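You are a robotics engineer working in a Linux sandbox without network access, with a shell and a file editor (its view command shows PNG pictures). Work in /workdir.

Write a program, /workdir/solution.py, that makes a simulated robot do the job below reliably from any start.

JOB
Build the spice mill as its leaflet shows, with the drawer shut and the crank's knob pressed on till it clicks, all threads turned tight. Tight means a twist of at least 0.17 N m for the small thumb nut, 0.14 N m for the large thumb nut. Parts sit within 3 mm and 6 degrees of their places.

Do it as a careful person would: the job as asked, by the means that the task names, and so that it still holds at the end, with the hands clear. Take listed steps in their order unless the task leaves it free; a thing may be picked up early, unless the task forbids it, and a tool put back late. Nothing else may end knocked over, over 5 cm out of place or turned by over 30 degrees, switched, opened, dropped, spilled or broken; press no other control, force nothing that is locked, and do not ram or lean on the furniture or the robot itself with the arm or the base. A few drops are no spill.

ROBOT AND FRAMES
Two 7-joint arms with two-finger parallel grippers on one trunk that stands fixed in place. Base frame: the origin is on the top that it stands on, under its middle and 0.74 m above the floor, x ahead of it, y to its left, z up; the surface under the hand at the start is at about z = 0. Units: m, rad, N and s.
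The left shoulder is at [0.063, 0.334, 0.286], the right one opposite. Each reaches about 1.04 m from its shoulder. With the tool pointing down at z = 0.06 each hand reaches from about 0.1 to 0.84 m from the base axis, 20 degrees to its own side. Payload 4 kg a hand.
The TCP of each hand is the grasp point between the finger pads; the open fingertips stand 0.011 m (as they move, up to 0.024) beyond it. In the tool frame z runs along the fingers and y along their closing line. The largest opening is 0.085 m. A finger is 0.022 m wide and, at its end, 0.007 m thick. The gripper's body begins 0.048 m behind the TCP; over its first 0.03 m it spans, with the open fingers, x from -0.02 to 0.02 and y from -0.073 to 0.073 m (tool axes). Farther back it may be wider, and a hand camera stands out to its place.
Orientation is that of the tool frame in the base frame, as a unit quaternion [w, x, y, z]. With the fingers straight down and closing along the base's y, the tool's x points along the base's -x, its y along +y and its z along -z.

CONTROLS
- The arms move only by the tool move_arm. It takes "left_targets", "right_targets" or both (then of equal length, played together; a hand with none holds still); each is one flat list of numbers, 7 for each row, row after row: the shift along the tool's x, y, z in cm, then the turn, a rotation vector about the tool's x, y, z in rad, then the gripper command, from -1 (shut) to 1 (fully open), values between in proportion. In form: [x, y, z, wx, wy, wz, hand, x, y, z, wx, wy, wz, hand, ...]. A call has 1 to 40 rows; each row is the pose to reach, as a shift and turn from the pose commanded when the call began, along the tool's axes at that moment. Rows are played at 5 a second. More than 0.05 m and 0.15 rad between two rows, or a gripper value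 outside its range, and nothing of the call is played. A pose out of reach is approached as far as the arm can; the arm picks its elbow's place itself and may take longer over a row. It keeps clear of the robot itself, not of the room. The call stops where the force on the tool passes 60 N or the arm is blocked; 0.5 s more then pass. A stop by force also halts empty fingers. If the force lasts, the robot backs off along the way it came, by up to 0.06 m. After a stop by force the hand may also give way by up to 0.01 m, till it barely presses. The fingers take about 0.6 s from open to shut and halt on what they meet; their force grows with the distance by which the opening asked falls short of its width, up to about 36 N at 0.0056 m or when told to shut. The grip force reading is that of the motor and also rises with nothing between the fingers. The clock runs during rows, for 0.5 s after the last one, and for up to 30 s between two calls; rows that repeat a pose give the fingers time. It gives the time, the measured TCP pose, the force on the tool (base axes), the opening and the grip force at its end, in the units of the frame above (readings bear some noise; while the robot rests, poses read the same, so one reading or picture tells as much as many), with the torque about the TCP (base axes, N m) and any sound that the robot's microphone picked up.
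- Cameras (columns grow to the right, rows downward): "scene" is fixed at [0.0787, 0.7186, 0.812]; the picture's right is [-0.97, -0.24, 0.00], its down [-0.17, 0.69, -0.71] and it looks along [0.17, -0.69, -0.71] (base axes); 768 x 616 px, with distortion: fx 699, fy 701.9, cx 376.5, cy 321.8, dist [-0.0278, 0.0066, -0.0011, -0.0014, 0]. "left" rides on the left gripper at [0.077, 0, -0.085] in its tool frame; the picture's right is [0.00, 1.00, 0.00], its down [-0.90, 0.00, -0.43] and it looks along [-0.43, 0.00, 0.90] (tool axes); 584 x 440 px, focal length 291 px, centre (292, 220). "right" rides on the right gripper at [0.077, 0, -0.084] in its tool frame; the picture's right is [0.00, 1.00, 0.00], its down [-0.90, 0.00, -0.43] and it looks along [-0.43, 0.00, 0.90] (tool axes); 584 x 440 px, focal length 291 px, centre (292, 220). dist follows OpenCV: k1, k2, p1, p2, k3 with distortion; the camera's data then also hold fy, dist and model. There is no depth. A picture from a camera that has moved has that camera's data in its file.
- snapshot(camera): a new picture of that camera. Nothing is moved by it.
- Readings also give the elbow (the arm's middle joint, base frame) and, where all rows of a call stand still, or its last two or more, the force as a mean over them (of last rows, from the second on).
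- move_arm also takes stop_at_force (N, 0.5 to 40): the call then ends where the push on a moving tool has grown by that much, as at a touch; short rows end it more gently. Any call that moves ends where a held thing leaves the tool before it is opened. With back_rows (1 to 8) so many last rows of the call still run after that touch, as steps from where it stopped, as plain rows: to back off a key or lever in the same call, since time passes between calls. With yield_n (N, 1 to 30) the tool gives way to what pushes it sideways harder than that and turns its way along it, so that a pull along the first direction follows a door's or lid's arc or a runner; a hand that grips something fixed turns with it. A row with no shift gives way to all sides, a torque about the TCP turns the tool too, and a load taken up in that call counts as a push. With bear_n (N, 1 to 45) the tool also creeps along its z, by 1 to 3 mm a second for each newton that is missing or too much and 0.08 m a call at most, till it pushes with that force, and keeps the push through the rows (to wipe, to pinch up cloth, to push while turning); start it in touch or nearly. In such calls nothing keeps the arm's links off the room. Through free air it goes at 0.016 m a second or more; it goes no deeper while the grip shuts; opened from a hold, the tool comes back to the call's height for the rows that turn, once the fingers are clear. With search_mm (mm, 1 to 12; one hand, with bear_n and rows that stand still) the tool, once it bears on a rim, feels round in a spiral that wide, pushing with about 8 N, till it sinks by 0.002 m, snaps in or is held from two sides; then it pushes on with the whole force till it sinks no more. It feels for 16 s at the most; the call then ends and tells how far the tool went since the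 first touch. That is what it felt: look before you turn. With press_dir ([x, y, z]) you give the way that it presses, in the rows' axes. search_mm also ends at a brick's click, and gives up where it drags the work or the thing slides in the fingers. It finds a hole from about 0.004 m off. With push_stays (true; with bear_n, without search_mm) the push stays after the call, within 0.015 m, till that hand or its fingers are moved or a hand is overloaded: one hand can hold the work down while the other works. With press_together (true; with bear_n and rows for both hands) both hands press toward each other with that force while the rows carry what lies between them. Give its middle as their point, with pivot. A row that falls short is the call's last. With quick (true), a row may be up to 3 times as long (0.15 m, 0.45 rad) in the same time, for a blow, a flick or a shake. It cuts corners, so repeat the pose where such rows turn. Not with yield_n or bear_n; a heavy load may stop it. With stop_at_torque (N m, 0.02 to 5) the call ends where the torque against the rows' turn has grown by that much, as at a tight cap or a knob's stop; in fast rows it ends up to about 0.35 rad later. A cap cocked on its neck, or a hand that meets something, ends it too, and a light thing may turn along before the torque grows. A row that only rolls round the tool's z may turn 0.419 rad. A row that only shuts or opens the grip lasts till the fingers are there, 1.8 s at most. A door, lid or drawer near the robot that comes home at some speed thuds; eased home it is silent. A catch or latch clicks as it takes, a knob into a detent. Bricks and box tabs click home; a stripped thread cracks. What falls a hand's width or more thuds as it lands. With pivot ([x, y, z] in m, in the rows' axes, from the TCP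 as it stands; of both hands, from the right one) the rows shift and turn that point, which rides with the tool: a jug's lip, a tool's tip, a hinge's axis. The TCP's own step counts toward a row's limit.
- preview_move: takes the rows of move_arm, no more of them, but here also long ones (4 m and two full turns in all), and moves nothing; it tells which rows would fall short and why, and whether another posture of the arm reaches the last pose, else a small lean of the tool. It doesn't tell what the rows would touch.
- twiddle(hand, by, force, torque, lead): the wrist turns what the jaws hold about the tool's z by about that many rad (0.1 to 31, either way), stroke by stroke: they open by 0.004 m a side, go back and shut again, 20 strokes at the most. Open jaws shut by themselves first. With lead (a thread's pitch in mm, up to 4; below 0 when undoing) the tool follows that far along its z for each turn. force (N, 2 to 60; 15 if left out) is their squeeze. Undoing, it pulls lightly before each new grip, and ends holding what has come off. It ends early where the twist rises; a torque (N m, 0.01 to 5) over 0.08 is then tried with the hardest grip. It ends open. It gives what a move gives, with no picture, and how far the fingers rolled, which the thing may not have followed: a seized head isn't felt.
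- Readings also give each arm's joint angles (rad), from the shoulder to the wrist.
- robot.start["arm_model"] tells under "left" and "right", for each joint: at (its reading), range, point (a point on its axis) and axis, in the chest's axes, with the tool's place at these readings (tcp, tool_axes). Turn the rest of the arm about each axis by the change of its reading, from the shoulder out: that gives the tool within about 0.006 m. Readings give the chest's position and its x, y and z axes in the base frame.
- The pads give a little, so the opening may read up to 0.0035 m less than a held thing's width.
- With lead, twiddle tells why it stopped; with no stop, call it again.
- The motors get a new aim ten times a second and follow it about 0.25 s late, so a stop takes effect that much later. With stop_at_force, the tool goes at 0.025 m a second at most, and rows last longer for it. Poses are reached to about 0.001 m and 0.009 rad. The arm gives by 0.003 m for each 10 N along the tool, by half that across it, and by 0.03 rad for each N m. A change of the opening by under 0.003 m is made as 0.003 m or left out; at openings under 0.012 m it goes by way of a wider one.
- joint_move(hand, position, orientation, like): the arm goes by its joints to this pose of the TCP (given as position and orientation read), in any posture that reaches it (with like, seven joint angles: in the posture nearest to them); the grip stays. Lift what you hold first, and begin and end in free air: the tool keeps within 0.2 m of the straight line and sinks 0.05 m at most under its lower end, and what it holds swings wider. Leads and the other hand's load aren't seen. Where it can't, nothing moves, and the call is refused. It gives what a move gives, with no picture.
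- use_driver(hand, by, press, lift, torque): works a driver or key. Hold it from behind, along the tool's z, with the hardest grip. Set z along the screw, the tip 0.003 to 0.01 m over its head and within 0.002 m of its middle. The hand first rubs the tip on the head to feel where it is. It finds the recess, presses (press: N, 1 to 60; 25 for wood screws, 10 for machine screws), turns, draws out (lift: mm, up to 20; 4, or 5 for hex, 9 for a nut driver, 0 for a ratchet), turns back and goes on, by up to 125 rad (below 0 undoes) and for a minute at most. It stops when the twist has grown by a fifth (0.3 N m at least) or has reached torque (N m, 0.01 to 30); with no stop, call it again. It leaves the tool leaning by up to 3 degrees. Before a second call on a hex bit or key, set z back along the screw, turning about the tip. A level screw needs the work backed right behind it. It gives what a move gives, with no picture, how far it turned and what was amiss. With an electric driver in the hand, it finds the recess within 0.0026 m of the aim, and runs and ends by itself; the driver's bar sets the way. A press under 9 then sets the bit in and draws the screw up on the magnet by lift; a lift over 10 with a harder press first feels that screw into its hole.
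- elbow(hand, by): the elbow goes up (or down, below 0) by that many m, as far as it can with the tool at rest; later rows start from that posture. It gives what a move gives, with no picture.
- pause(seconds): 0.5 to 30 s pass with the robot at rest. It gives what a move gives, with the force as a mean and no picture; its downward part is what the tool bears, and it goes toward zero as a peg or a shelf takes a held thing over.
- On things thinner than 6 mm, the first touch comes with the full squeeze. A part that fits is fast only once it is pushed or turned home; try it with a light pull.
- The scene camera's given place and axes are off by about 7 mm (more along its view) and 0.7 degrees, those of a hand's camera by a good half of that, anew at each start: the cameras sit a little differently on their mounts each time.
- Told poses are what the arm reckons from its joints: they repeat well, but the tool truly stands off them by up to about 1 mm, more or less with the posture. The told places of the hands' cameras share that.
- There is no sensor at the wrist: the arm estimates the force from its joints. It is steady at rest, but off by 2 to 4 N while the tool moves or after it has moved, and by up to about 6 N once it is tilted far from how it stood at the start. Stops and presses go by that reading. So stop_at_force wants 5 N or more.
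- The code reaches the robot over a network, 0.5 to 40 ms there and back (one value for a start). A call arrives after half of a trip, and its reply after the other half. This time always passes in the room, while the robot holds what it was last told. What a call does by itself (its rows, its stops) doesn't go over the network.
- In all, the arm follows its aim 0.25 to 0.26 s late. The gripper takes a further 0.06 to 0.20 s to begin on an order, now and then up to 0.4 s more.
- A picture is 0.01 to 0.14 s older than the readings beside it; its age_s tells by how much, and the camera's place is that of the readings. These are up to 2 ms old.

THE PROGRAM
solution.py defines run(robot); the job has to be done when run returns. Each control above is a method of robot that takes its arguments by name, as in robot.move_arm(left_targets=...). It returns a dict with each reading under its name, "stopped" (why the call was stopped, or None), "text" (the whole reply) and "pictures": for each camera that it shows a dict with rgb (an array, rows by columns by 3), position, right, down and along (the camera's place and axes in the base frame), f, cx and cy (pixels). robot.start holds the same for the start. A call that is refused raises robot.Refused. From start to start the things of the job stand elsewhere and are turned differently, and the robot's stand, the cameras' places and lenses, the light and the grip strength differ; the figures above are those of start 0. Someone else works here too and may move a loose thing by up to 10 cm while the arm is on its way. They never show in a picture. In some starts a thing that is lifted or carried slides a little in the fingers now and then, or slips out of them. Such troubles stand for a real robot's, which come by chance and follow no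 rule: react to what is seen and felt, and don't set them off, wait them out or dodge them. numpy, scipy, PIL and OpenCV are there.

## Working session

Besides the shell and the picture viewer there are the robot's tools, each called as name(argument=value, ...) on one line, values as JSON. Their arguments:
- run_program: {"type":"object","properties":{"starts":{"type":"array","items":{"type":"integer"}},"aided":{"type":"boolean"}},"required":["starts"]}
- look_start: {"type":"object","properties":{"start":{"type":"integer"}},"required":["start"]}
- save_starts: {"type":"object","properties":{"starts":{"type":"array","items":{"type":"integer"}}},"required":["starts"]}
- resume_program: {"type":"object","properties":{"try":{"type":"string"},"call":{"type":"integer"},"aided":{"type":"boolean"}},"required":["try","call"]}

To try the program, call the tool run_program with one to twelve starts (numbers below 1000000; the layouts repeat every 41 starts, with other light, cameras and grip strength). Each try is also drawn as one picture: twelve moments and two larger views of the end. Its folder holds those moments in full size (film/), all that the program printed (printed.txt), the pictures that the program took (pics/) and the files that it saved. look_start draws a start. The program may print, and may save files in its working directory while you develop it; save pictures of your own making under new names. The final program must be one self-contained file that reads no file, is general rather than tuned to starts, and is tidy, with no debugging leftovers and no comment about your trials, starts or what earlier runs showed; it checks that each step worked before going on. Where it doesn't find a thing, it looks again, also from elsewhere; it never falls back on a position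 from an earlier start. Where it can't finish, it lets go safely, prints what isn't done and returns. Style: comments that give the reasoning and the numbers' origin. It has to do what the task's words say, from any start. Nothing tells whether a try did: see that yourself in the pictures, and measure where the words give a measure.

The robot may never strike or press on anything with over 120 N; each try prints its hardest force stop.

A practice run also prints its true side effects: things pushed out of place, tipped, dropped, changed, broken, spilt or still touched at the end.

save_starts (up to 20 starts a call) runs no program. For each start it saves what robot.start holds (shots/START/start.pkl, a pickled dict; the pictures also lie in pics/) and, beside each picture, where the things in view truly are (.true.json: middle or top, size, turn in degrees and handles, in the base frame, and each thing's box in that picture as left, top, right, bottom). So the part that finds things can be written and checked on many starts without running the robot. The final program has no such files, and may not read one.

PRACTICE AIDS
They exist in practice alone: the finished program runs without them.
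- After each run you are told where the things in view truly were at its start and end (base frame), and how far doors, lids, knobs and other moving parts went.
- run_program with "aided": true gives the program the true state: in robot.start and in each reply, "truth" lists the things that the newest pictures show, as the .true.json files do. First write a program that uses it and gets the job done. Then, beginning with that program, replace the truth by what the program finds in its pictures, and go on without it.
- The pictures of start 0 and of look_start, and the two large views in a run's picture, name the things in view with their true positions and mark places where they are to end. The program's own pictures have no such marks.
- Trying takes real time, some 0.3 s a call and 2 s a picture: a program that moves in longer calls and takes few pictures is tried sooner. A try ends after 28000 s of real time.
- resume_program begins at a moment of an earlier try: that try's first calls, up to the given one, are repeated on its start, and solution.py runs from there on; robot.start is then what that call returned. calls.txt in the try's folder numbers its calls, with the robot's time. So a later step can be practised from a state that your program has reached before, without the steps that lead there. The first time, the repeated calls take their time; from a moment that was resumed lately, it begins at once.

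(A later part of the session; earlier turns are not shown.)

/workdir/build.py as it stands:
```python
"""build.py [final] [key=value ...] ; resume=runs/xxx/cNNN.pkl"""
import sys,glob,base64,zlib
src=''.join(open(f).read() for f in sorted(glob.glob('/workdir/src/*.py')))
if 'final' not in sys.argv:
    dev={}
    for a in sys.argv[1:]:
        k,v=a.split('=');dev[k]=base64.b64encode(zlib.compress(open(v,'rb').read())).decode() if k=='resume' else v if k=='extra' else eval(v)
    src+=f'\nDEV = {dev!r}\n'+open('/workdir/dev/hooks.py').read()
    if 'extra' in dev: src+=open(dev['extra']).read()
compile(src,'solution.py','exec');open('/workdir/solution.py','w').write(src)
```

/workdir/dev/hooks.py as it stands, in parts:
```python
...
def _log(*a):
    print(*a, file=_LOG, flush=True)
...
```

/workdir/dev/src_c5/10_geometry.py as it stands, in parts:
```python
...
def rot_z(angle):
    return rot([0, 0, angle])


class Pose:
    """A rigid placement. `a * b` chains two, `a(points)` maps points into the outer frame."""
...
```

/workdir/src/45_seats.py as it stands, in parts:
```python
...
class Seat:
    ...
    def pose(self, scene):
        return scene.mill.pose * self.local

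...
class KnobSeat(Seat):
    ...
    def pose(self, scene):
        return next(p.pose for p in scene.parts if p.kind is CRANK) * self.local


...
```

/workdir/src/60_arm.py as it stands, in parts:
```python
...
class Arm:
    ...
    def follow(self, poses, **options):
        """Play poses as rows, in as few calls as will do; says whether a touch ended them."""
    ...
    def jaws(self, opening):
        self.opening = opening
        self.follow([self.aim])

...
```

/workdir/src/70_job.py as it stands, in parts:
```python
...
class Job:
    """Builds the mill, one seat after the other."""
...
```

```bash
cd /workdir && ./LQ 022_start22 225 262 230
```

```text
  93 t225.4 S10 [114.9,-74.5,111.8] yaw -2.246 lean 0.005 n15 err [0.1,0.8,0.8] 0.007 F[-0.5,1.2,-0.2] g26.3 q[1.1,0.3,-0.3,2.4,0.1,0.5,-0.6]  
  94 t226.3  [114.9,-74.6,111.6] yaw -2.246 lean 0.005 n1 err [0.1,0.7,0.6] 0.007 F[-0.2,0.8,-0.6] g14.0 q[1.1,0.3,-0.3,2.4,0.1,0.5,-0.6]  
  95 t227.2  [114.5,-75.4,131.8] yaw -2.246 lean 0.005 n2 err [-0.3,-0.1,0.8] 0.007 F[0.3,0.4,-3.7] g14.0 q[1.1,0.2,-0.3,2.3,0.1,0.6,-0.6]  
  96 t231.3  [346.1,-54.0,359.3] yaw -1.564 lean 0.000 n18 err [1.5,2.9,-1.7] 0.008 F[0.6,-0.7,-3.3] g14.0 q[0.7,0.2,-0.0,1.5,0.0,1.5,0.8]  
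  97 t232.2  [344.6,-57.2,361.2] yaw -1.574 lean 0.000 n2 err [-0.0,-0.3,0.2] 0.005 F[0.6,0.3,-2.8] g14.0 q[0.7,0.2,-0.0,1.5,0.0,1.5,0.8]  
  98 t233.2  [343.8,-56.8,326.6] yaw -1.574 lean -0.000 n2 err [-1.0,-0.5,0.3] 0.007 F[1.5,0.5,-3.6] g14.0 q[0.7,0.2,-0.0,1.6,0.0,1.4,0.8]  
  99 PIC
take_aim shift [0.4,0.1,0.1] slid [0.1,-1.2,-3.4] turn [-0.003,-0.002,-0.0] 
  100 t241.8 S7 [345.1,-56.0,218.7] yaw -1.572 lean 0.003 n40 err [-0.1,0.0,0.4] 0.005 F[-0.2,3.2,-0.4] g14.0 q[0.7,0.3,-0.1,1.8,0.0,1.0,0.8]  
  101 t243.1 S7 [345.1,-55.9,218.7] yaw -1.572 lean 0.001 n12 err [-0.1,0.1,24.1] 0.004 F[0.2,1.8,-2.2] g14.0 q[0.7,0.3,-0.1,1.8,0.0,1.0,0.8]  TOUCH stopped in row 4 (
  102 t248.4 {'bear_n': 9,,'search_mm': 2} [345.2,-55.0,195.1] yaw -1.568 lean -0.014 n8 err [0.1,0.9,-23.6] 0.016 F[0.1,-0.9,-3.0] g14.0 q[0.7,0.3,-0.1,1.8,0.0,1.0,0.8]  stopped in row 8 (right hand): it sank and bears again,or i
  103 t249.1 S7 [345.0,-55.9,194.9] yaw -1.568 lean 0.003 n1 err [0.2,1.1,0.3] 0.002 F[-0.5,-0.2,-4.1] g14.0 q[0.7,0.3,-0.1,1.8,0.0,1.0,0.8]  
let_go [0.5,0.2,80.4] yaw 1.572 up [-0.002,0.0,1.0]
  104 t250.2  [345.0,-57.1,194.0] yaw -1.568 lean 0.003 n1 err [0.2,-0.1,-0.6] 0.002 F[-0.3,-0.7,-1.2] g25.6 q[0.7,0.3,-0.1,1.8,0.0,1.0,0.8]  
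  105 t251.1  [344.9,-57.1,214.6] yaw -1.568 lean 0.001 n2 err [0.1,-0.1,0.0] 0.004 F[0.3,-0.2,-1.1] g25.6 q[0.7,0.3,-0.1,1.8,0.0,1.0,0.8]  
  106 t252.1  [344.9,-56.6,244.7] yaw -1.574 lean 0.001 n2 err [0.1,0.4,0.1] 0.007 F[0.9,-0.2,0.3] g25.6 q[0.7,0.3,-0.1,1.7,0.0,1.1,0.8]  
  107 PIC
along_seat upper burr q 0.69 off [0.6,-0.6,-2.4] yaw 0.011 
  108 t253.7  [344.8,-56.6,289.5] yaw -1.574 lean 0.006 n5 err [-0.1,-0.0,-0.5] 0.008 F[0.5,-0.2,-1.2] g25.6 q[0.7,0.2,-0.1,1.7,0.0,1.3,0.8]  
==== 4 place pillar call 108 t 254
MOVE pillar seat cost 0.25 hold 18.0 from [426.3,-370.2,43.4] yaw -2.094 lean -0.250 to [346.0,-132.6,109.7] yaw -2.097 lean -0.250
  109 t256.9 joint_move  [425.8,-318.8,290.0] yaw -2.092 lean 0.004 F[0.5,-0.5,-1.2] g25.6 q[0.1,0.2,0.0,1.7,-0.0,1.2,1.0]  
  110 t259.4  [425.5,-370.1,103.8] yaw -2.093 lean -0.259 n10 err [-0.8,0.1,0.4] 0.009 F[0.2,0.8,-0.3] g29.5 q[0.1,0.5,0.0,1.9,0.3,0.8,0.8]  
  111 PIC
refit pillar q 0.67 moved [0.1,-0.3,0.0] 0.031 
  112 t260.4  [427.2,-370.2,103.0] yaw -2.104 lean -0.246 n2 err [0.9,0.3,-0.4] 0.011 F[0.2,-0.6,-0.5] g29.5 q[0.1,0.5,0.0,2.0,0.3,0.8,0.8]  
  113 t263.9 S10 [427.2,-369.8,43.4] yaw -2.104 lean -0.246 n15 err [0.9,0.7,0.0] 0.011 F[-0.1,0.1,-1.5] g29.5 q[0.1,0.7,0.0,2.0,0.3,0.7,0.7]  
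  114 t265.1  [427.3,-369.8,43.3] yaw -2.104 lean -0.246 n1 err [1.0,0.7,-0.1] 0.011 F[-0.2,-0.2,-1.2] g17.6 q[0.1,0.7,0.0,2.0,0.3,0.7,0.7]  
  115 t266.0  [426.9,-370.5,63.1] yaw -2.104 lean -0.246 n2 err [0.6,-0.0,-0.3] 0.011 F[1.8,0.9,-1.8] g17.6 q[0.1,0.6,0.0,2.0,0.3,0.7,0.8]  
  116 t269.5  [344.6,-133.0,293.9] yaw -2.093 lean -0.248 n15 err [-1.4,-0.4,0.5] 0.005 F[1.5,0.4,-2.4] g17.6 q[0.5,0.3,-0.2,1.6,0.1,1.5,0.3]  
  117 t270.8  [346.4,-132.7,184.2] yaw -2.103 lean -0.242 n4 err [-0.1,-1.0,-0.7] 0.006 F[0.6,-0.6,-0.8] g17.6 q[0.5,0.4,-0.2,1.8,0.2,1.2,0.2]  
  118 PIC
take_aim shift [0.1,-0.4,-0.7] slid [-0.6,-0.9,-2.1] turn [0.01,-0.004,0.009] 
  119 t277.1 S7 [347.4,-131.9,113.0] yaw -2.103 lean -0.259 n27 err [0.5,-0.3,2.9] 0.004 F[0.8,-0.5,-1.1] g17.6 q[0.6,0.5,-0.2,1.9,0.2,1.0,0.2]  TOUCH stopped in row 27 
  120 t279.2 {'bear_n': 45,} [348.0,-130.4,92.0] yaw -2.103 lean -0.251 n8 err [0.6,1.5,-21.0] 0.008 F[-3.0,-4.5,44.6] g17.3 q[0.6,0.6,-0.2,1.9,0.2,0.9,0.2]   
  121 t281.3 {'bear_n': 3,} [347.7,-130.8,92.1] yaw -2.104 lean -0.251 n8 err [-0.3,-0.4,0.1] 0.001 F[2.0,1.6,0.2] g17.3 q[0.6,0.6,-0.2,1.9,0.2,0.9,0.2]   
let_go [1.2,-77.2,46.6] yaw 0.002 up [-0.006,-0.009,1.0]
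  122 t282.2  [346.9,-131.6,91.5] yaw -2.104 lean -0.262 n1 err [-0.8,-0.8,-0.6] 0.012 F[1.0,0.7,1.9] g29.5 q[0.6,0.6,-0.2,1.9,0.2,0.9,0.2]  
  225 t485.0  [344.6,-135.0,201.7] yaw 0.953 lean -0.002 n2 err [0.1,0.2,-0.1] 0.005 F[0.5,-0.9,-0.4] g35.6 q[1.5,0.4,1.2,2.0,-0.4,1.0,-2.3]  
  226 PIC
along_seat small thumb nut q 0.70 off [-0.4,-0.4,4.7] yaw 0.000 
==== 10 secure small thumb nut call 226 t 485
  227 t486.9  [344.3,-135.2,289.9] yaw 0.951 lean 0.003 n6 err [-0.3,-0.2,-0.1] 0.006 F[0.9,-0.1,-0.3] g35.6 q[1.7,0.2,1.3,1.8,-0.2,1.3,-2.5]  
  228 t496.1 joint_move  [344.3,-134.5,289.8] yaw -2.099 lean -0.004 F[0.5,-0.5,-1.3] g35.6 q[0.7,0.1,0.1,1.8,-0.0,1.2,0.5]  
  229 t498.0  [344.8,-135.4,189.8] yaw -2.090 lean 0.003 n7 err [0.1,-0.5,-0.3] 0.006 F[0.6,-0.4,-0.8] g35.6 q[0.6,0.2,0.1,2.0,-0.0,0.9,0.5]  
  230 PIC
along_seat small thumb nut q 0.73 off [0.2,0.1,3.9] yaw 0.000 
  231 t500.8 S10 [345.4,-134.9,150.8] yaw -2.090 lean 0.006 n11 err [0.7,0.0,0.3] 0.008 F[0.1,0.7,-0.4] g35.6 q[0.6,0.3,0.1,2.1,-0.0,0.8,0.5]  
  232 t566.3 twiddle  [344.7,-134.9,148.2] yaw -0.338 lean -0.007 F[-0.2,-0.2,-0.6] g34.9 q[1.6,0.8,1.6,2.1,-0.9,1.2,-3.1]   || fingers rolled: 17.104 strokes: 6
  233 t645.5 twiddle  [344.5,-134.9,144.9] yaw 0.692 lean -0.019 F[0.1,-0.1,-0.9] g34.9 q[1.5,0.6,1.3,2.1,-0.7,1.0,-2.3]  the twist at the wrist rose to the torque asked for || fingers rolled: 15.045 strokes: 7 stopped: the twist 
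  234 t646.4  [344.4,-135.1,165.4] yaw 0.692 lean -0.020 n2 err [-0.1,-0.2,0.5] 0.002 F[-0.4,-0.3,-1.8] g34.9 q[1.6,0.6,1.4,2.1,-0.7,1.0,-2.3]  
  235 t649.4  [344.9,-135.7,177.9] yaw -0.771 lean -0.012 n19 err [0.2,-0.8,-8.8] 0.944 F[1.2,-0.2,-0.3] g34.9 q[1.4,1.4,2.2,2.1,-1.1,2.1,-3.1]  
  236 t650.1  [344.6,-136.8,177.8] yaw -0.782 lean -0.013 n4 err [-0.1,-1.9,-12.3] 1.312 F[0.7,0.2,-0.9] g34.9 q[1.4,1.4,2.2,2.1,-1.1,2.0,-3.1]  
  237 t650.9  [343.8,-137.7,177.9] yaw -0.782 lean -0.013 n12 err [-0.9,-2.8,-12.2] 1.312 F[1.0,0.4,-0.5] g34.9 q[1.4,1.4,2.2,2.1,-1.1,2.0,-3.1]  
MISHAP Mishap: the hand fell short
  238 t651.6  [343.8,-139.4,202.8] yaw -0.781 lean -0.007 n6 err [-0.0,-1.7,-87.2] 0.008 F[-0.1,-0.2,0.3] g34.9 q[1.4,1.4,2.3,2.0,-1.0,2.1,-3.1]  
  239 t652.3  [343.3,-141.0,213.4] yaw -0.773 lean -0.007 n4 err [-0.5,-3.3,-76.6] 0.012 F[-0.1,-0.9,0.2] g34.9 q[1.4,1.3,2.3,2.0,-1.0,2.1,-3.1]  
MISHAP Mishap: the hand fell short
  240 t653.1  [343.3,-141.9,223.7] yaw -0.771 lean -0.007 n5 err [0.0,-0.9,-66.3] 0.009 F[-0.3,-1.5,-0.7] g34.9 q[1.4,1.3,2.3,2.0,-1.0,2.1,-3.1]  
  241 t653.8  [342.6,-143.8,234.4] yaw -0.762 lean -0.010 n3 err [-0.7,-2.8,-55.6] 0.017 F[-0.2,0.4,-1.1] g34.9 q[1.4,1.3,2.3,2.0,-1.0,2.1,-3.1]  
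MISHAP Mishap: the hand fell short
  242 t654.5  [342.2,-144.5,243.1] yaw -0.762 lean -0.008 n5 err [-0.4,-0.7,-46.9] 0.011 F[0.5,0.1,-1.1] g34.9 q[1.4,1.3,2.3,2.0,-1.0,2.1,-3.1]  
  243 t655.3  [342.0,-147.4,254.0] yaw -0.758 lean -0.003 n3 err [-0.6,-3.6,-36.0] 0.015 F[0.1,0.0,-2.1] g34.9 q[1.4,1.2,2.3,1.9,-0.9,2.1,-3.1]  
MISHAP Mishap: the hand fell short
  244 t656.0  [341.1,-149.0,265.1] yaw -0.758 lean -0.004 n4 err [-0.9,-1.6,-24.9] 0.013 F[0.1,0.0,0.1] g34.9 q[1.4,1.2,2.3,1.9,-0.9,2.0,-3.1]  
  245 t656.7  [341.1,-150.2,269.0] yaw -0.749 lean -0.003 n2 err [-0.9,-2.8,-21.0] 0.017 F[0.9,-1.0,-0.5] g34.9 q[1.4,1.2,2.3,1.9,-0.9,2.1,-3.1]  
MISHAP Mishap: the hand fell short
  246 t657.5  [341.2,-152.2,279.1] yaw -0.749 lean -0.006 n4 err [0.1,-2.0,-10.9] 0.014 F[0.1,-1.0,-0.6] g34.9 q[1.4,1.2,2.3,1.9,-0.9,2.1,-3.1]  
  247 t658.2  [340.1,-152.2,281.2] yaw -0.741 lean -0.005 n2 err [-1.0,-2.0,-8.8] 0.018 F[1.0,-1.2,-0.6] g34.9 q[1.4,1.2,2.3,1.9,-0.9,2.1,-3.1]  
MISHAP Mishap: the hand fell short
  248 t659.5  [340.2,-154.2,289.3] yaw -0.738 lean -0.004 n4 err [0.1,-2.0,-0.7] 0.013 F[1.1,-0.4,-1.3] g34.9 q[1.4,1.1,2.3,1.9,-0.9,2.1,-3.1]  
  249 t670.4 joint_move  [344.6,-135.2,289.9] yaw -2.099 lean 0.003 F[0.8,-0.8,-1.0] g34.9 q[0.7,0.1,0.1,1.8,-0.0,1.2,0.5]  
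  250 t672.3  [344.2,-134.8,190.2] yaw -2.090 lean -0.004 n7 err [-0.5,0.1,0.1] 0.006 F[2.0,-0.6,-0.7] g34.9 q[0.6,0.2,0.0,2.0,-0.0,0.9,0.5]  
  251 PIC
along_seat small thumb nut q 0.64 off [0.3,-0.1,-0.9] yaw -0.000 
  252 t675.3 S10 [344.7,-134.6,145.8] yaw -2.090 lean -0.004 n12 err [0.0,0.3,0.0] 0.006 F[1.0,-0.8,-0.6] g34.9 q[0.6,0.3,0.0,2.1,-0.0,0.8,0.5]  
  253 t711.9 twiddle  [345.7,-135.0,146.5] yaw 2.704 lean -0.003 F[1.1,0.5,-0.4] g34.9 q[1.1,0.4,0.7,2.1,-0.3,0.8,-0.7]  the twist at the wrist rose to the torque asked for || fingers rolled: 4.555 strokes: 5 stopped: the twist at
  254 t712.8  [345.2,-134.8,166.5] yaw 2.704 lean -0.001 n2 err [-0.5,0.2,0.0] 0.002 F[0.1,-1.4,-1.4] g34.9 q[1.2,0.3,0.7,2.1,-0.3,0.9,-0.7]  
  255 t715.9  [345.1,-135.2,190.5] yaw -2.094 lean -0.001 n13 err [0.4,-0.3,0.4] 0.002 F[0.8,-0.1,-1.1] g34.9 q[0.9,0.2,0.4,2.0,-0.1,0.9,0.6]  
  256 PIC
along_seat small thumb nut q 0.63 off [-0.0,-0.0,-1.2] yaw 0.000 
==== 11 place small thumb nut call 256 t 716
  257 t717.7  [345.3,-135.1,289.9] yaw -2.094 lean -0.003 n6 err [0.2,0.1,-0.1] 0.003 F[-0.3,-1.8,-0.7] g34.9 q[0.9,0.1,0.4,1.8,-0.0,1.2,0.5]  
MOVE small thumb nut ASIDE cost 0.25 hold 23.4 from [101.9,93.7,29.6] yaw -0.000 lean 0.250 to [267.2,203.1,29.6] yaw 0.000 lean 0.250
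  258 t723.7 joint_move  [280.3,93.2,289.5] yaw -0.002 lean -0.002 F[0.8,-1.9,-0.6] g34.9 q[1.1,0.4,-0.0,1.4,0.0,1.3,2.0]  
  259 t726.8  [101.4,92.7,89.9] yaw 0.001 lean 0.255 n13 err [-0.5,-1.0,0.3] 0.008 F[1.3,1.0,-0.3] g34.9 q[1.2,0.6,-0.1,1.8,-0.2,0.8,2.0]  
  260 PIC
refit small thumb nut q 0.81 moved [-0.9,0.4,0.0] 0.023 
  261 t727.8  [101.1,94.4,90.5] yaw 0.001 lean 0.247 n2 err [0.1,0.3,0.9] 0.006 F[1.8,1.2,-0.9] g34.9 q[1.2,0.6,-0.1,1.8,-0.2,0.8,2.0]  
  262 t731.3 S10 [100.9,94.5,30.2] yaw 0.001 lean 0.247 n15 err [-0.1,0.4,0.6] 0.006 F[0.3,-0.3,-0.5] g34.9 q[1.2,0.7,-0.2,1.9,-0.2,0.6,2.0]  
  323 t994.7 S7 [344.1,-57.6,225.8] yaw -2.350 lean 0.258 n40 err [-0.0,0.4,47.9] 0.007 F[-0.3,-0.3,-0.3] g33.1 q[0.7,0.1,-0.0,2.0,-0.0,0.7,0.0]  TOUCH stopped in row 16 
  324 t999.7 {'bear_n': 9,,'search_mm': 2} [345.7,-56.9,184.8] yaw -2.350 lean 0.260 n8 err [1.6,0.7,-41.0] 0.002 F[-0.3,-1.7,3.0] g33.1 q[0.7,0.2,-0.0,2.1,-0.0,0.6,0.0]  stopped in row 8 (right hand): it sank and bears again,or i
  325 t1001.1 S7 [346.0,-56.9,184.7] yaw -2.352 lean 0.258 n7 err [0.1,-0.2,7.8] 0.007 F[-0.1,-1.4,0.1] g33.1 q[0.7,0.2,-0.0,2.1,-0.0,0.6,0.0]  TOUCH stopped in row 4 (
STIR
  326 t1005.0 {'bear_n': 7,} [346.6,-56.1,184.3] yaw -2.349 lean 0.259 n17 err [0.6,0.8,-0.4] 0.005 F[-1.3,-1.5,7.2] g33.1 q[0.7,0.2,-0.0,2.1,-0.0,0.6,0.0]   
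  327 t1007.1 {'bear_n': 45,} [347.3,-55.3,176.6] yaw -2.351 lean 0.265 n8 err [0.7,0.8,-7.7] 0.007 F[-7.0,-8.4,44.5] g33.1 q[0.7,0.2,-0.0,2.1,0.0,0.5,0.0]   
  328 t1009.2 {'bear_n': 3,} [347.0,-55.9,176.9] yaw -2.350 lean 0.255 n8 err [-0.3,-0.6,0.3] 0.010 F[0.6,-0.2,2.7] g33.1 q[0.7,0.2,-0.0,2.1,-0.0,0.5,0.0]   
let_go [3.4,2.2,140.4] yaw 0.001 up [-0.004,-0.002,1.0]
  329 t1010.1  [345.8,-57.0,175.6] yaw -2.350 lean 0.255 n1 err [-1.2,-1.1,-1.3] 0.000 F[-0.2,-0.9,0.4] g46.4 q[0.7,0.2,-0.0,2.1,-0.0,0.5,0.0]  
  330 t1011.0  [346.1,-56.8,195.4] yaw -2.349 lean 0.255 n2 err [-0.9,-0.9,-1.5] 0.002 F[0.6,-0.8,-1.0] g46.4 q[0.7,0.2,-0.1,2.1,-0.0,0.6,0.0]  
  331 t1012.0  [347.0,-56.1,227.5] yaw -2.350 lean 0.257 n2 err [0.0,-0.2,0.6] 0.002 F[-0.5,-0.1,0.0] g46.4 q[0.7,0.1,-0.1,2.0,-0.0,0.7,0.0]  
  332 PIC
along_seat lid q 0.76 off [0.9,-0.2,-1.2] yaw -0.000 
  333 t1013.8  [347.5,-55.8,289.5] yaw -2.353 lean -0.006 n6 err [0.5,0.3,-0.5] 0.007 F[-0.3,-0.7,0.8] g46.4 q[0.7,0.2,-0.1,1.6,0.0,1.3,0.0]  
==== 13 place crank call 333 t 1014
MOVE crank seat cost 0.74 hold 27.0 from [492.4,-170.5,25.4] yaw 1.703 lean 0.000 to [344.6,-56.9,191.4] yaw -1.570 lean 0.000
  334 t1020.2 joint_move  [449.8,-170.2,289.8] yaw 1.702 lean -0.002 F[-0.1,-1.7,-0.4] g46.4 q[0.4,0.3,0.0,1.6,-0.0,1.3,-1.8]  
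  335 t1022.5  [492.9,-170.7,85.4] yaw 1.702 lean 0.000 n9 err [0.5,-0.2,-0.0] 0.003 F[0.7,-1.3,-0.4] g39.6 q[0.4,0.6,0.0,1.8,-0.0,0.7,-1.8]  
  336 PIC
refit crank q 0.70 moved [0.1,-0.6,0.0] 0.002 
  337 t1023.5  [492.7,-171.9,85.5] yaw 1.702 lean 0.000 n2 err [0.2,-0.7,0.1] 0.004 F[0.9,-1.2,-0.6] g39.6 q[0.4,0.6,0.0,1.8,-0.0,0.7,-1.8]  
  338 t1027.0 S10 [492.3,-171.7,25.3] yaw 1.702 lean 0.000 n15 err [-0.2,-0.5,-0.1] 0.004 F[0.9,0.1,-0.2] g39.6 q[0.4,0.7,0.0,1.8,-0.0,0.6,-1.8]  
  339 t1028.1  [492.4,-171.7,25.5] yaw 1.702 lean 0.000 n1 err [-0.1,-0.5,0.1] 0.004 F[0.8,-0.2,0.4] g28.1 q[0.4,0.7,0.0,1.8,-0.0,0.6,-1.8]  
  340 t1029.2  [492.7,-171.5,45.8] yaw 1.702 lean 0.003 n2 err [0.2,-0.3,0.4] 0.005 F[0.1,-0.4,-2.8] g28.1 q[0.4,0.7,0.0,1.8,-0.0,0.7,-1.8]  
  341 t1034.9  [365.4,-81.8,290.0] yaw -2.197 lean 0.003 n26 err [-1.2,-1.2,-0.0] 0.006 F[0.6,-0.8,-0.7] g28.1 q[0.3,0.3,-0.5,1.6,0.1,1.3,0.1]  
  342 t1036.8  [343.3,-57.8,289.8] yaw -1.568 lean 0.004 n7 err [-1.3,-0.9,-0.2] 0.006 F[-0.5,0.0,-0.9] g28.1 q[0.3,0.3,-0.6,1.6,0.2,1.3,0.6]  
  343 t1038.0  [344.4,-56.6,240.1] yaw -1.568 lean -0.006 n3 err [-0.3,-0.2,-0.1] 0.007 F[1.0,0.8,-1.6] g28.1 q[0.3,0.3,-0.6,1.7,0.2,1.1,0.6]  
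  344 PIC
take_aim shift [0.1,-0.1,-0.6] slid [0.1,0.2,0.6] turn [0.022,-0.004,0.002] 
  345 t1042.8 S7 [345.2,-56.2,208.4] yaw -1.568 lean -0.025 n29 err [0.4,0.4,19.1] 0.005 F[2.0,-0.4,0.5] g28.1 q[0.4,0.4,-0.6,1.8,0.2,1.1,0.6]  TOUCH stopped in row 21 
  346 t1047.2 {'bear_n': 9,,'search_mm': 2} [346.2,-55.3,193.1] yaw -1.565 lean -0.038 n8 err [1.0,0.9,-15.3] 0.014 F[0.2,-0.2,0.3] g28.1 q[0.4,0.4,-0.6,1.8,0.3,1.0,0.5]  stopped in row 8 (right hand): it sank and bears again,or i
  347 t1048.7 S7 [345.9,-55.7,193.2] yaw -1.576 lean -0.028 n4 err [-0.2,-0.0,3.9] 0.008 F[1.5,-0.3,0.2] g28.1 q[0.4,0.4,-0.6,1.8,0.3,1.0,0.5]  TOUCH stopped in row 4 (
  348 t1050.8 {'bear_n': 45,} [346.1,-53.8,187.1] yaw -1.574 lean -0.023 n8 err [0.2,1.9,-6.1] 0.006 F[-7.9,-6.1,45.3] g28.1 q[0.4,0.4,-0.6,1.8,0.3,1.0,0.5]   
  349 t1052.9 {'bear_n': 3,} [346.0,-55.3,187.2] yaw -1.574 lean -0.025 n8 err [-0.1,-1.5,0.1] 0.004 F[-1.3,0.4,3.0] g28.1 q[0.4,0.4,-0.6,1.8,0.3,1.0,0.5]   
  350 t1053.8  [346.0,-55.4,187.2] yaw -1.574 lean -0.025 n2 err [0.0,-0.1,0.0] 0.002 F[-1.4,0.6,3.2] g28.1 q[0.4,0.4,-0.6,1.8,0.3,1.0,0.5]  
let_go [1.3,1.0,162.3] yaw -1.573 up [0.002,0.003,1.0]
  351 t1054.8  [346.1,-55.2,186.0] yaw -1.574 lean -0.025 n1 err [0.1,0.1,-1.2] 0.002 F[0.1,0.5,0.0] g38.9 q[0.4,0.4,-0.5,1.8,0.3,1.0,0.5]  
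  352 t1055.7  [345.6,-55.3,206.6] yaw -1.574 lean -0.025 n2 err [-0.4,-0.0,-0.6] 0.002 F[-0.7,-1.5,-0.5] g38.9 q[0.4,0.4,-0.6,1.8,0.2,1.1,0.6]  
  353 t1056.6  [346.3,-54.9,237.4] yaw -1.574 lean -0.025 n2 err [0.3,0.4,0.2] 0.002 F[-0.5,0.0,-1.7] g38.9 q[0.3,0.4,-0.6,1.7,0.2,1.1,0.6]  
  354 PIC
along_seat crank q 0.49 off [0.3,-0.2,0.8] yaw 0.016 
  355 t1058.2  [346.0,-55.4,289.9] yaw -1.565 lean -0.001 n5 err [-0.3,-0.5,-0.1] 0.010 F[0.9,0.0,-1.8] g38.9 q[0.3,0.3,-0.6,1.6,0.2,1.3,0.6]  
==== 14 place collar call 355 t 1058
MOVE collar seat cost 0.53 hold 26.0 from [234.5,-5.6,25.5] yaw -0.000 lean 0.000 to [344.6,-56.9,208.5] yaw -0.053 lean 0.000
  356 t1063.9 joint_move  [280.6,-5.3,290.3] yaw -0.004 lean -0.004 F[0.8,-1.6,-1.3] g38.9 q[0.9,0.2,-0.1,1.7,0.0,1.3,2.1]  
  357 t1066.2  [233.4,-6.8,85.6] yaw 0.006 lean 0.006 n9 err [-1.1,-1.2,0.1] 0.008 F[0.2,0.3,-0.8] g38.9 q[1.0,0.5,-0.1,2.1,0.1,0.6,2.0]  
  358 PIC
refit collar q 0.62 moved [-0.5,0.7,0.0] 0.021 
  359 t1067.2  [233.6,-4.2,85.3] yaw -0.006 lean -0.004 n2 err [-0.5,0.7,-0.2] 0.007 F[-0.1,-0.6,-0.5] g38.9 q[1.0,0.5,-0.1,2.1,0.1,0.6,2.0]  
  360 t1070.8 S10 [233.5,-4.4,25.5] yaw -0.006 lean -0.004 n15 err [-0.6,0.5,0.0] 0.007 F[0.8,0.6,-0.6] g38.9 q[1.0,0.6,-0.1,2.1,0.1,0.4,2.0]  
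  361 t1071.9  [233.5,-4.3,25.7] yaw -0.006 lean -0.004 n1 err [-0.6,0.6,0.2] 0.007 F[1.2,0.6,0.2] g25.2 q[1.0,0.6,-0.1,2.1,0.1,0.4,2.0]  
  362 t1072.8  [233.5,-4.1,45.7] yaw -0.006 lean -0.004 n2 err [-0.6,0.8,0.2] 0.007 F[0.9,-0.5,-2.1] g25.2 q[1.0,0.6,-0.0,2.1,0.1,0.5,2.0]  
  363 t1075.7  [345.8,-56.1,289.8] yaw -0.052 lean 0.004 n12 err [1.2,0.8,-0.2] 0.007 F[2.0,-0.2,-0.8] g25.2 q[0.8,0.2,-0.0,1.6,0.0,1.3,2.3]  
  364 t1076.8  [344.0,-56.7,240.2] yaw -0.052 lean -0.006 n3 err [-0.1,0.2,-0.2] 0.010 F[1.1,0.0,-0.9] g25.2 q[0.8,0.3,0.0,1.8,-0.0,1.1,2.3]  
  365 PIC
take_aim shift [0.3,0.5,-0.6] slid [0.8,-0.1,-0.6] turn [-0.0,-0.021,0.005] 
  366 t1082.3 S7 [344.5,-56.5,209.0] yaw -0.052 lean 0.020 n24 err [-0.1,-0.2,1.5] 0.007 F[-0.2,-3.3,1.8] g25.2 q[0.8,0.3,0.0,1.8,-0.0,1.0,2.4]  
let_go [0.2,0.4,182.9] yaw 0.006 up [-0.001,-0.0,1.0]
  367 t1083.6  [344.5,-56.5,209.1] yaw -0.052 lean 0.018 n1 err [-0.1,-0.2,1.6] 0.007 F[0.4,-0.5,-1.8] g38.5 q[0.8,0.3,0.0,1.8,-0.0,1.0,2.4]  
  368 t1084.5  [344.5,-56.1,227.5] yaw -0.052 lean 0.020 n2 err [-0.1,0.2,-0.0] 0.008 F[1.7,-0.9,-1.2] g38.5 q[0.8,0.3,0.0,1.8,-0.0,1.1,2.4]  
  369 t1085.4  [344.5,-56.2,257.2] yaw -0.062 lean 0.018 n2 err [-0.1,0.1,-0.3] 0.006 F[0.7,0.2,0.7] g38.5 q[0.8,0.3,0.0,1.7,-0.0,1.2,2.3]  
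  370 PIC
along_seat collar q 0.42 off [0.4,-0.1,0.2] yaw -0.000 
  371 t1086.8  [344.4,-56.2,290.5] yaw -0.060 lean 0.008 n4 err [-0.1,-0.0,0.5] 0.009 F[1.7,0.2,-1.8] g38.5 q[0.8,0.2,0.0,1.6,-0.0,1.3,2.3]  
==== 15 place large thumb nut call 371 t 1087
MOVE large thumb nut seat cost 0.37 hold 33.4 from [383.7,-247.5,26.8] yaw -0.524 lean 0.000 to [344.6,-56.9,218.3] yaw -0.428 lean 0.000
  372 t1089.4 joint_move  [383.9,-247.4,290.0] yaw -0.526 lean 0.003 F[0.7,0.8,0.2] g38.5 q[0.3,0.1,0.0,1.8,-0.0,1.2,2.4]  
  373 t1091.7  [383.5,-249.1,86.7] yaw -0.524 lean -0.002 n9 err [-0.2,-1.6,-0.1] 0.006 F[-0.4,0.2,-0.9] g45.4 q[0.2,0.4,-0.0,2.2,0.0,0.5,2.4]  
  374 PIC
refit large thumb nut q 0.78 moved [-0.5,0.1,0.0] 0.135 
  375 t1092.7  [383.4,-246.9,87.0] yaw -0.526 lean 0.002 n2 err [0.1,0.6,0.2] 0.004 F[-0.6,0.1,-1.5] g45.4 q[0.2,0.4,-0.0,2.2,0.0,0.5,2.4]  
  376 t1096.2 S10 [383.5,-246.5,26.8] yaw -0.526 lean 0.002 n15 err [0.2,1.0,-0.0] 0.004 F[1.0,1.2,-0.5] g45.4 q[0.2,0.6,-0.0,2.2,0.0,0.3,2.4]  
  377 t1097.8  [383.6,-246.6,26.8] yaw -0.520 lean -0.001 n1 err [0.3,0.9,-0.0] 0.005 F[1.3,0.7,0.6] g32.4 q[0.2,0.6,-0.0,2.2,0.0,0.3,2.4]  
  378 t1098.8  [382.7,-247.0,47.3] yaw -0.520 lean -0.001 n2 err [-0.6,0.5,0.5] 0.005 F[0.6,0.6,-0.6] g32.4 q[0.2,0.5,-0.0,2.2,0.0,0.4,2.3]  
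  379 t1102.1  [345.5,-56.7,289.4] yaw -0.429 lean -0.000 n14 err [0.9,0.2,-0.6] 0.002 F[0.3,0.9,-2.1] g32.4 q[0.6,0.2,-0.3,1.6,0.1,1.3,1.9]  
  380 t1103.2  [344.4,-56.9,241.5] yaw -0.421 lean -0.004 n3 err [-0.1,0.0,0.0] 0.008 F[1.4,-0.7,-1.0] g32.4 q[0.6,0.3,-0.3,1.8,0.1,1.1,1.9]  
  381 PIC
take_aim shift [0.2,0.3,-0.8] slid [0.0,-0.0,-2.6] turn [0.01,0.027,-0.004] 
  382 t1106.0 S7 [343.7,-56.5,228.3] yaw -0.423 lean -0.028 n11 err [-0.3,-0.2,1.0] 0.001 F[0.6,-1.8,1.2] g32.4 q[0.6,0.3,-0.3,1.8,0.1,1.1,1.8]  
  383 t1110.1 {'bear_n': 4,} [345.4,-56.6,227.8] yaw -2.820 lean 0.025 n12 err [1.7,-0.1,-0.5] 0.004 F[3.4,-1.8,4.4] g32.4 q[0.9,0.3,0.1,1.8,-0.0,1.0,-0.4]   
  384 t1114.3 {'bear_n': 4,} [344.0,-57.5,226.7] yaw 1.054 lean -0.001 n12 err [-1.4,-0.9,-1.1] 0.011 F[0.6,-3.9,3.7] g32.4 q[1.2,0.3,0.6,1.8,-0.2,1.1,-2.7]   
  385 t1117.1 S8 [344.0,-57.5,226.7] yaw 1.050 lean -0.002 n12 err [0.0,-0.0,-6.0] 0.005 F[0.9,-3.5,0.5] g32.4 q[1.2,0.3,0.6,1.8,-0.2,1.1,-2.7]  TOUCH stopped in row 12 
let_go [0.1,-0.9,197.3] yaw 1.473 up [-0.009,0.036,0.999]
  386 t1118.2  [343.5,-56.0,226.8] yaw 1.059 lean -0.007 n1 err [-0.5,1.5,0.1] 0.008 F[-0.2,-0.7,0.0] g45.7 q[1.2,0.3,0.6,1.8,-0.2,1.1,-2.7]  
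  387 t1119.1  [343.3,-56.3,246.8] yaw 1.059 lean -0.007 n2 err [-0.7,1.2,0.1] 0.008 F[-0.3,0.8,-0.5] g45.7 q[1.2,0.3,0.6,1.8,-0.1,1.1,-2.7]  
  388 t1120.0  [344.3,-57.1,277.2] yaw 1.059 lean 0.002 n2 err [0.3,0.4,0.5] 0.005 F[0.6,0.2,0.4] g45.7 q[1.2,0.2,0.6,1.7,-0.1,1.2,-2.7]  
  389 PIC
along_seat large thumb nut q 0.71 off [-0.1,-0.4,7.0] yaw 0.000 
==== 15 secure large thumb nut call 389 t 1120
  390 t1121.5  [344.4,-56.8,290.0] yaw 1.059 lean -0.006 n4 err [0.1,0.3,0.0] 0.006 F[-0.9,-0.2,-1.0] g45.7 q[1.2,0.2,0.6,1.7,-0.1,1.3,-2.7]  
  391 t1136.8 joint_move  [344.7,-56.5,289.9] yaw -0.002 lean -0.000 F[0.8,-1.3,0.1] g45.7 q[0.7,0.2,-0.1,1.6,0.0,1.3,2.4]  
  392 t1138.3  [344.4,-57.5,261.5] yaw -0.002 lean -0.000 n5 err [-0.2,-0.6,-0.2] 0.003 F[1.2,-0.5,0.7] g45.7 q[0.7,0.3,-0.0,1.7,0.0,1.2,2.4]  
  393 PIC
along_seat large thumb nut q 0.67 off [-0.3,0.4,6.6] yaw 0.000 
  394 t1141.1 S10 [344.5,-56.9,224.7] yaw -0.002 lean -0.000 n11 err [-0.1,0.0,-0.1] 0.003 F[1.6,-0.1,0.2] g45.7 q[0.7,0.3,-0.1,1.8,0.0,1.1,2.4]  
  395 t1207.1 twiddle  [345.0,-57.0,220.8] yaw 0.871 lean 0.004 F[1.8,0.7,-0.7] g49.0 q[1.1,0.3,0.4,1.8,-0.1,1.1,-2.9]   || fingers rolled: 17.977 strokes: 6
  396 t1266.4 twiddle  [345.2,-57.1,218.8] yaw 1.040 lean 0.014 F[0.8,0.3,0.1] g49.0 q[1.0,0.3,0.3,1.8,-0.1,1.1,-2.8]   || fingers rolled: 12.392 strokes: 5
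  397 t1292.2 twiddle  [345.3,-57.0,218.5] yaw 2.853 lean -0.006 F[1.4,0.0,-0.5] g49.0 q[0.7,0.3,-0.1,1.8,0.0,1.0,-1.1]  the twist at the wrist rose to the torque asked for || fingers rolled: 2.077 strokes: 3 stopped: the twist at
  398 t1293.1  [344.9,-57.4,238.8] yaw 2.853 lean -0.004 n2 err [-0.4,-0.4,0.3] 0.002 F[0.9,-1.0,-1.0] g45.7 q[0.7,0.3,-0.1,1.8,0.0,1.1,-1.1]  
  399 t1297.7  [344.7,-56.4,258.3] yaw 0.387 lean -0.001 n19 err [0.0,0.6,-0.3] 0.006 F[0.2,-0.6,-0.3] g45.7 q[1.6,0.4,1.2,1.8,-0.4,1.3,-3.1]  
  400 t1299.0  [345.0,-55.9,261.2] yaw -0.006 lean 0.004 n4 err [0.4,1.0,-0.5] 0.007 F[0.3,0.0,-0.8] g45.7 q[1.7,0.8,1.7,1.7,-0.8,1.6,-3.1]  
  401 PIC
along_seat large thumb nut q 0.75 off [-0.6,0.3,0.6] yaw 0.000 
==== 16 g knob call 401 t 1299
  402 t1300.5  [344.6,-56.3,290.4] yaw -0.006 lean 0.002 n4 err [-0.4,-0.4,0.4] 0.002 F[1.8,-0.7,-0.1] g45.7 q[1.7,0.8,1.8,1.7,-0.8,1.7,-3.0]  
  403 t1301.6  [344.6,-56.3,290.3] yaw -0.006 lean 0.002 n1 err [-0.4,-0.4,0.3] 0.002 F[1.8,-0.9,0.1] g85.3 q[1.7,0.8,1.8,1.7,-0.8,1.7,-3.0]  
  404 t1317.8 joint_move  [294.8,-107.4,289.6] yaw -0.000 lean 0.002 F[0.8,-1.1,-0.1] g85.3 q[0.9,0.1,0.1,1.9,-0.0,1.2,2.4]  
  405 PIC
  406 t1318.6  [294.8,-107.4,289.7] yaw -0.000 lean 0.002 n1 err [0.0,0.0,0.1] 0.000 F[0.9,-1.1,-0.2] g85.3 q[0.9,0.1,0.1,1.9,-0.0,1.2,2.4]  
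  407 t1327.8 joint_move  [394.7,-107.1,289.8] yaw -3.138 lean -0.004 F[0.8,-1.1,-0.5] g85.3 q[0.6,0.2,0.0,1.6,-0.0,1.3,-0.6]  
  408 PIC
sight_crank [0.0,0.0,166.0] yaw -1.572 up [0.0,0.0,1.0] 
==== 16 place knob call 408 t 1328
MOVE knob ASIDE cost 0.00 hold 25.6 from [457.4,-27.1,25.8] yaw -3.022 lean 0.000 to [268.1,203.5,25.8] yaw -3.022 lean 0.000
  409 t1332.4 joint_move  [449.9,-27.1,290.0] yaw -3.022 lean 0.002 F[0.6,-0.2,-0.2] g85.3 q[0.7,0.5,-0.0,1.3,0.0,1.4,-0.5]  
  410 t1334.7  [456.3,-26.1,85.4] yaw -3.022 lean -0.002 n9 err [-1.1,1.0,-0.4] 0.008 F[0.6,0.3,0.6] g37.4 q[0.6,0.7,-0.0,1.6,0.0,0.8,-0.5]  
  411 PIC
refit knob q 0.76 moved [0.7,-0.3,0.0] 0.006 
  412 t1335.7  [458.8,-27.5,85.7] yaw -3.029 lean -0.002 n2 err [0.6,0.0,-0.1] 0.003 F[0.1,0.7,0.8] g37.4 q[0.6,0.7,-0.0,1.6,0.0,0.8,-0.5]  
  413 t1339.2 S10 [459.2,-27.5,25.7] yaw -3.029 lean -0.002 n15 err [1.0,0.0,-0.1] 0.003 F[0.8,-0.6,0.2] g37.4 q[0.6,0.8,-0.0,1.7,0.0,0.7,-0.5]  
  414 t1340.3  [459.1,-27.6,26.8] yaw -3.029 lean -0.002 n1 err [0.9,-0.1,1.0] 0.003 F[0.5,0.4,0.7] g25.6 q[0.6,0.8,-0.0,1.7,0.0,0.7,-0.5]  
  415 t1341.2  [458.9,-27.7,46.5] yaw -3.029 lean -0.002 n2 err [0.7,-0.2,0.7] 0.003 F[1.7,-1.2,-0.2] g25.6 q[0.6,0.8,-0.0,1.6,0.0,0.7,-0.5]  
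  416 t1345.2  [267.7,203.8,225.5] yaw -3.021 lean 0.002 n17 err [-0.4,0.3,-0.3] 0.003 F[1.0,-0.6,-0.4] g25.6 q[1.2,0.7,-0.1,1.1,0.0,1.3,-1.1]  
  417 t1346.9  [268.9,203.0,55.8] yaw -3.021 lean -0.000 n6 err [-0.1,-0.6,-1.0] 0.003 F[0.8,0.0,-0.1] g25.6 q[1.2,0.9,-0.1,1.3,0.1,0.9,-1.1]  
  418 t1349.2 S8 [269.3,203.5,26.5] yaw -3.021 lean -0.002 n9 err [0.3,-0.1,-0.3] 0.003 F[0.5,0.3,-0.6] g25.6 q[1.2,0.9,-0.0,1.4,0.1,0.9,-1.1]  
let_go [-96.4,257.9,12.5] yaw 0.120 up [0.993,0.12,-0.0]
  419 t1350.3  [269.3,203.5,26.5] yaw -3.021 lean -0.002 n1 err [0.3,-0.1,-0.3] 0.003 F[0.3,0.3,-0.5] g37.4 q[1.2,0.9,-0.0,1.4,0.1,0.9,-1.1]  
  420 t1351.2  [269.0,203.2,46.9] yaw -3.021 lean -0.000 n2 err [-0.0,-0.4,0.1] 0.003 F[0.4,0.1,-0.8] g37.4 q[1.2,0.9,-0.1,1.3,0.1,0.9,-1.1]  
  421 t1352.2  [269.4,204.0,76.4] yaw -3.029 lean -0.000 n2 err [0.4,0.4,-0.4] 0.007 F[1.7,-0.3,0.2] g37.4 q[1.2,0.8,-0.1,1.3,0.0,1.0,-1.1]  
  422 PIC
refit knob q 0.79 moved [1.1,-6.0,0.0] 0.012 
  423 t1354.4  [281.1,184.4,290.6] yaw -3.027 lean -0.002 n8 err [1.1,-0.6,0.6] 0.003 F[0.3,-0.3,-0.4] g37.4 q[1.1,0.6,-0.1,1.0,0.0,1.5,-1.1]  
MOVE knob seat cost 0.91 hold 25.6 from [278.7,198.3,26.4] yaw 0.107 lean 0.800 to [341.1,-155.1,203.8] yaw 1.309 lean -0.771
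  424 t1364.8 joint_move  [280.3,30.7,290.4] yaw 0.108 lean -0.002 F[1.6,-1.0,-0.7] g37.4 q[1.0,0.3,-0.1,1.6,0.0,1.3,2.2]  
  425 t1368.8  [278.0,198.0,85.3] yaw 0.110 lean 0.800 n17 err [-0.7,-0.3,-1.1] 0.003 F[1.5,-0.5,0.3] g37.4 q[0.9,1.3,-0.1,0.6,-0.4,1.8,2.3]  
  426 PIC
refit knob q 0.80 moved [-0.8,0.1,0.0] 0.002 
  427 t1369.8  [278.2,197.9,86.8] yaw 0.101 lean 0.798 n2 err [0.3,-0.5,0.4] 0.006 F[1.0,-0.5,0.7] g37.4 q[0.9,1.3,-0.1,0.6,-0.5,1.8,2.3]  
  428 t1373.3 S10 [278.2,198.4,26.7] yaw 0.100 lean 0.800 n15 err [0.3,0.0,0.3] 0.006 F[2.5,-0.2,-0.8] g37.4 q[0.9,1.4,-0.1,0.6,-0.4,1.7,2.4]  
  429 t1374.4  [278.2,198.3,26.8] yaw 0.100 lean 0.800 n1 err [0.3,-0.1,0.4] 0.006 F[2.6,-0.1,-0.4] g25.9 q[0.9,1.4,-0.1,0.6,-0.4,1.7,2.4]  
  430 t1375.3  [278.0,198.1,47.4] yaw 0.101 lean 0.798 n2 err [0.1,-0.3,1.0] 0.005 F[1.4,-0.2,-1.0] g25.9 q[0.9,1.4,-0.1,0.6,-0.5,1.8,2.4]  
  431 t1381.4  [309.3,-54.6,290.3] yaw -2.246 lean 0.069 n28 err [1.0,0.9,0.3] 0.004 F[0.0,0.0,1.1] g25.9 q[0.9,0.1,0.1,1.8,-0.0,1.2,0.1]  
  432 t1385.8  [337.3,-140.8,290.0] yaw 1.681 lean -0.652 n19 err [0.7,0.7,0.0] 0.009 F[1.3,-2.1,1.1] g25.9 q[0.5,0.1,0.6,2.1,-0.7,1.2,-1.1]  
  433 t1387.3  [341.9,-154.4,290.2] yaw 1.308 lean -0.768 n5 err [0.8,0.7,0.2] 0.003 F[2.1,-1.3,1.3] g25.9 q[0.5,-0.1,0.6,2.3,-0.9,1.0,-1.2]  
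  434 t1388.4  [341.3,-155.6,235.3] yaw 1.310 lean -0.770 n3 err [0.2,-0.1,-0.5] 0.004 F[1.5,-2.3,1.7] g25.9 q[0.4,0.1,0.6,2.4,-1.1,1.0,-0.9]  
  435 PIC
take_aim shift [0.2,-0.1,-0.6] slid [0.4,0.5,-0.3] turn [-0.005,-0.005,-0.001] 
  436 t1392.6 S7 [341.0,-155.7,206.7] yaw 1.309 lean -0.770 n18 err [-0.0,0.1,0.2] 0.004 F[0.5,-1.8,2.0] g25.9 q[0.5,0.2,0.7,2.5,-1.2,1.0,-0.7]  
let_go [0.0,-85.1,176.3] yaw 1.307 up [0.002,0.004,1.0]
  437 t1393.5  [340.9,-155.7,206.6] yaw 1.309 lean -0.770 n1 err [-0.1,0.1,0.1] 0.004 F[0.4,-2.1,2.0] g38.2 q[0.5,0.2,0.7,2.5,-1.2,1.0,-0.7]  
  438 t1394.5  [341.3,-155.5,226.9] yaw 1.309 lean -0.770 n2 err [0.3,0.3,0.4] 0.004 F[1.2,-1.5,1.9] g38.2 q[0.5,0.1,0.7,2.4,-1.1,1.0,-0.8]  
  439 t1395.4  [341.1,-155.7,256.5] yaw 1.310 lean -0.778 n2 err [0.1,0.1,0.0] 0.006 F[1.9,-1.7,2.0] g38.2 q[0.5,0.0,0.7,2.4,-1.0,1.0,-1.0]  
  440 PIC
along_seat knob q 0.79 off [-0.4,-0.9,-0.3] yaw 0.000 
==== 16 secure knob call 440 t 1395
  441 t1398.0  [340.8,-155.8,289.2] yaw 1.311 lean -0.000 n9 err [-0.3,-0.1,-0.8] 0.001 F[0.7,0.5,-0.1] g38.2 q[0.6,0.1,0.0,1.8,0.0,1.2,-2.4]  
  442 t1412.9 joint_move  [344.7,-141.9,289.5] yaw 0.002 lean 0.002 F[0.4,-1.0,1.3] g38.2 q[0.5,0.1,-0.1,1.8,0.0,1.2,2.6]  
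  443 t1414.5  [344.7,-141.9,277.1] yaw 0.002 lean 0.002 n5 err [0.1,0.0,0.1] 0.007 F[1.8,0.9,-0.5] g0.0 q[0.5,0.1,-0.1,1.8,0.0,1.2,2.5]  
  444 t1417.8 S6 [345.1,-142.5,231.8] yaw 0.002 lean 0.000 n13 err [0.5,-0.6,3.8] 0.006 F[0.9,0.0,2.6] g0.0 q[0.5,0.2,-0.1,1.9,0.0,1.0,2.5]  TOUCH stopped in row 13 
  445 t1419.9 {'bear_n': 20,} [346.2,-142.8,227.9] yaw 0.002 lean -0.006 n8 err [1.1,-0.3,-3.9] 0.006 F[-0.5,-4.7,19.5] g0.0 q[0.5,0.2,-0.1,1.9,0.0,1.0,2.5] snap  
  446 t1421.2  [344.8,-142.4,248.7] yaw -0.000 lean -0.000 n3 err [-1.4,0.4,-9.2] 0.007 F[0.6,0.3,-0.1] g0.0 q[0.5,0.2,-0.1,1.9,0.0,1.1,2.5]  
  447 t1422.7  [344.6,-142.5,290.0] yaw 0.002 lean -0.000 n5 err [-0.2,-0.1,-0.0] 0.006 F[1.7,-0.3,0.8] g0.0 q[0.5,0.1,-0.1,1.8,0.0,1.2,2.6]  
END 1422.7
```

```bash
cd /workdir && cat > dev/x3.py <<'EOF'

def run(robot):
    J = Job(robot); arm = J.arm; S = J.scene
    def tr():
        R = robot.snapshot(camera='right')
        _log('TRUTH', [(t['name'][:9], t['centre'], t.get('yaw')) for t in R['truth'] if 'nut' in t['name']] if isinstance(R['truth'], list) else [(t['name'][:9], t['centre'], t.get('yaw')) for t in R['truth']['things'] if 'nut' in t['name']])
    def tq(tag):
        _log('TQ', tag, round(arm.pose.yaw, 3), np.round(arm.reply['right_ft_torque'], 3).tolist(), round(arm.reply['right_finger_force'], 1))
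    try:
        arm.opening = 0.035
        tr(); tq('start')
        arm.follow([arm.pose * Pose(R=rot_z(-0.13 * i)) for i in range(1, 12)])
        tq('back'); tr()
        arm.jaws(0); tq('shut')
        for i in range(30):
            p = arm.aim * Pose(R=rot_z(0.04))
            arm.follow([p] * 3); tq(i)
            if abs(arm.reply['right_ft_torque'][2]) > 0.75 or arm.heard: break
            if i in (3, 8): tr()
        tr()
        arm.jaws(0.035); tq('open'); tr()
    except Exception:
        _log(_tb.format_exc())
EOF
python build.py resume=runs/022_start22/c226.pkl extra=dev/x3.py && sed -n 228,236p runs/022_start22/calls.txt | cut -c1-200
```

```text
228 496.1 s joint_move
229 498.0 s move_arm
230 498.0 s snapshot
231 500.8 s move_arm
232 566.3 s twiddle
233 645.5 s twiddle
234 646.4 s move_arm
235 649.4 s move_arm
236 650.1 s move_arm
```

resume_program(try="runs/022_start22", call=233, aided=true)

```text
start 22: the program ran to its end; ended at 685 s after 39 calls; force stops 0; side effects: none; picture: runs/023_start22/film.png
truly, at the start (base frame, m): mill drawer middle [0.227, 0.093, 0.019], turned -161.0 degrees; lower burr middle [0.483, -0.241, 0.007], turned -134.0 degrees; copper bush middle [0.174, -0.244, 0.005], turned 81.0 degrees; upper burr middle [0.114, -0.076, 0.051], turned -129.0 degrees; green burr ring middle [0.303, -0.25, 0.018], turned -162.0 degrees; hopper middle [0.365, 0.174, 0.023], turned -94.0 degrees; pillar middle [0.252, -0.108, 0.018], turned -16.0 degrees; red fibre washer middle [0.191, 0.181, 0.004], turned 158.0 degrees; pillar middle [0.425, -0.373, 0.018], turned 159.0 degrees; red fibre washer middle [0.086, 0.182, 0.004], turned -62.0 degrees; hopper lid middle [0.519, 0.247, 0.011],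 turned 167.0 degrees; crank middle [0.487, -0.131, 0.014], turned 98.0 degrees; steel collar middle [0.235, -0.006, 0.004], turned -41.0 degrees; small thumb nut middle [0.099, 0.094, 0.007], turned -9.0 degrees; small thumb nut middle [0.458, 0.107, 0.007], turned -135.0 degrees; large thumb nut middle [0.384, -0.248, 0.007], turned 168.0 degrees
truly, at the end (base frame, m): mill drawer middle [0.335, -0.057, 0.031], turned -89.0 degrees; lower burr middle [0.345, -0.057, 0.073], turned -134.0 degrees; upper burr middle [0.345, -0.057, 0.132], turned -90.0 degrees; green burr ring middle [0.344, -0.058, 0.084], turned -164.0 degrees; hopper middle [0.345, -0.057, 0.125], turned -90.0 degrees; pillar middle [0.345, 0.021, 0.084], turned -15.0 degrees; red fibre washer middle [0.345, -0.135, 0.114], turned 113.0 degrees; pillar middle [0.345, -0.136, 0.084], turned 164.0 degrees; red fibre washer middle [0.345, 0.021, 0.115], turned -2.0 degrees; hopper lid middle [0.519, 0.247, 0.011], turned 167.0 degrees; crank middle [0.487, -0.131, 0.014], turned 98.0 degrees; steel collar middle [0.235, -0.006, 0.004], turned -41.0 degrees; small thumb nut middle [0.099, 0.094, 0.007], turned -9.0 degrees; small thumb nut middle [0.345, -0.135, 0.125], turned -128.0 degrees; large thumb nut middle [0.384, -0.248, 0.007], turned 168.0 degrees; crank knob middle [0.455, -0.028, 0.013], turned -173.0 degrees
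```

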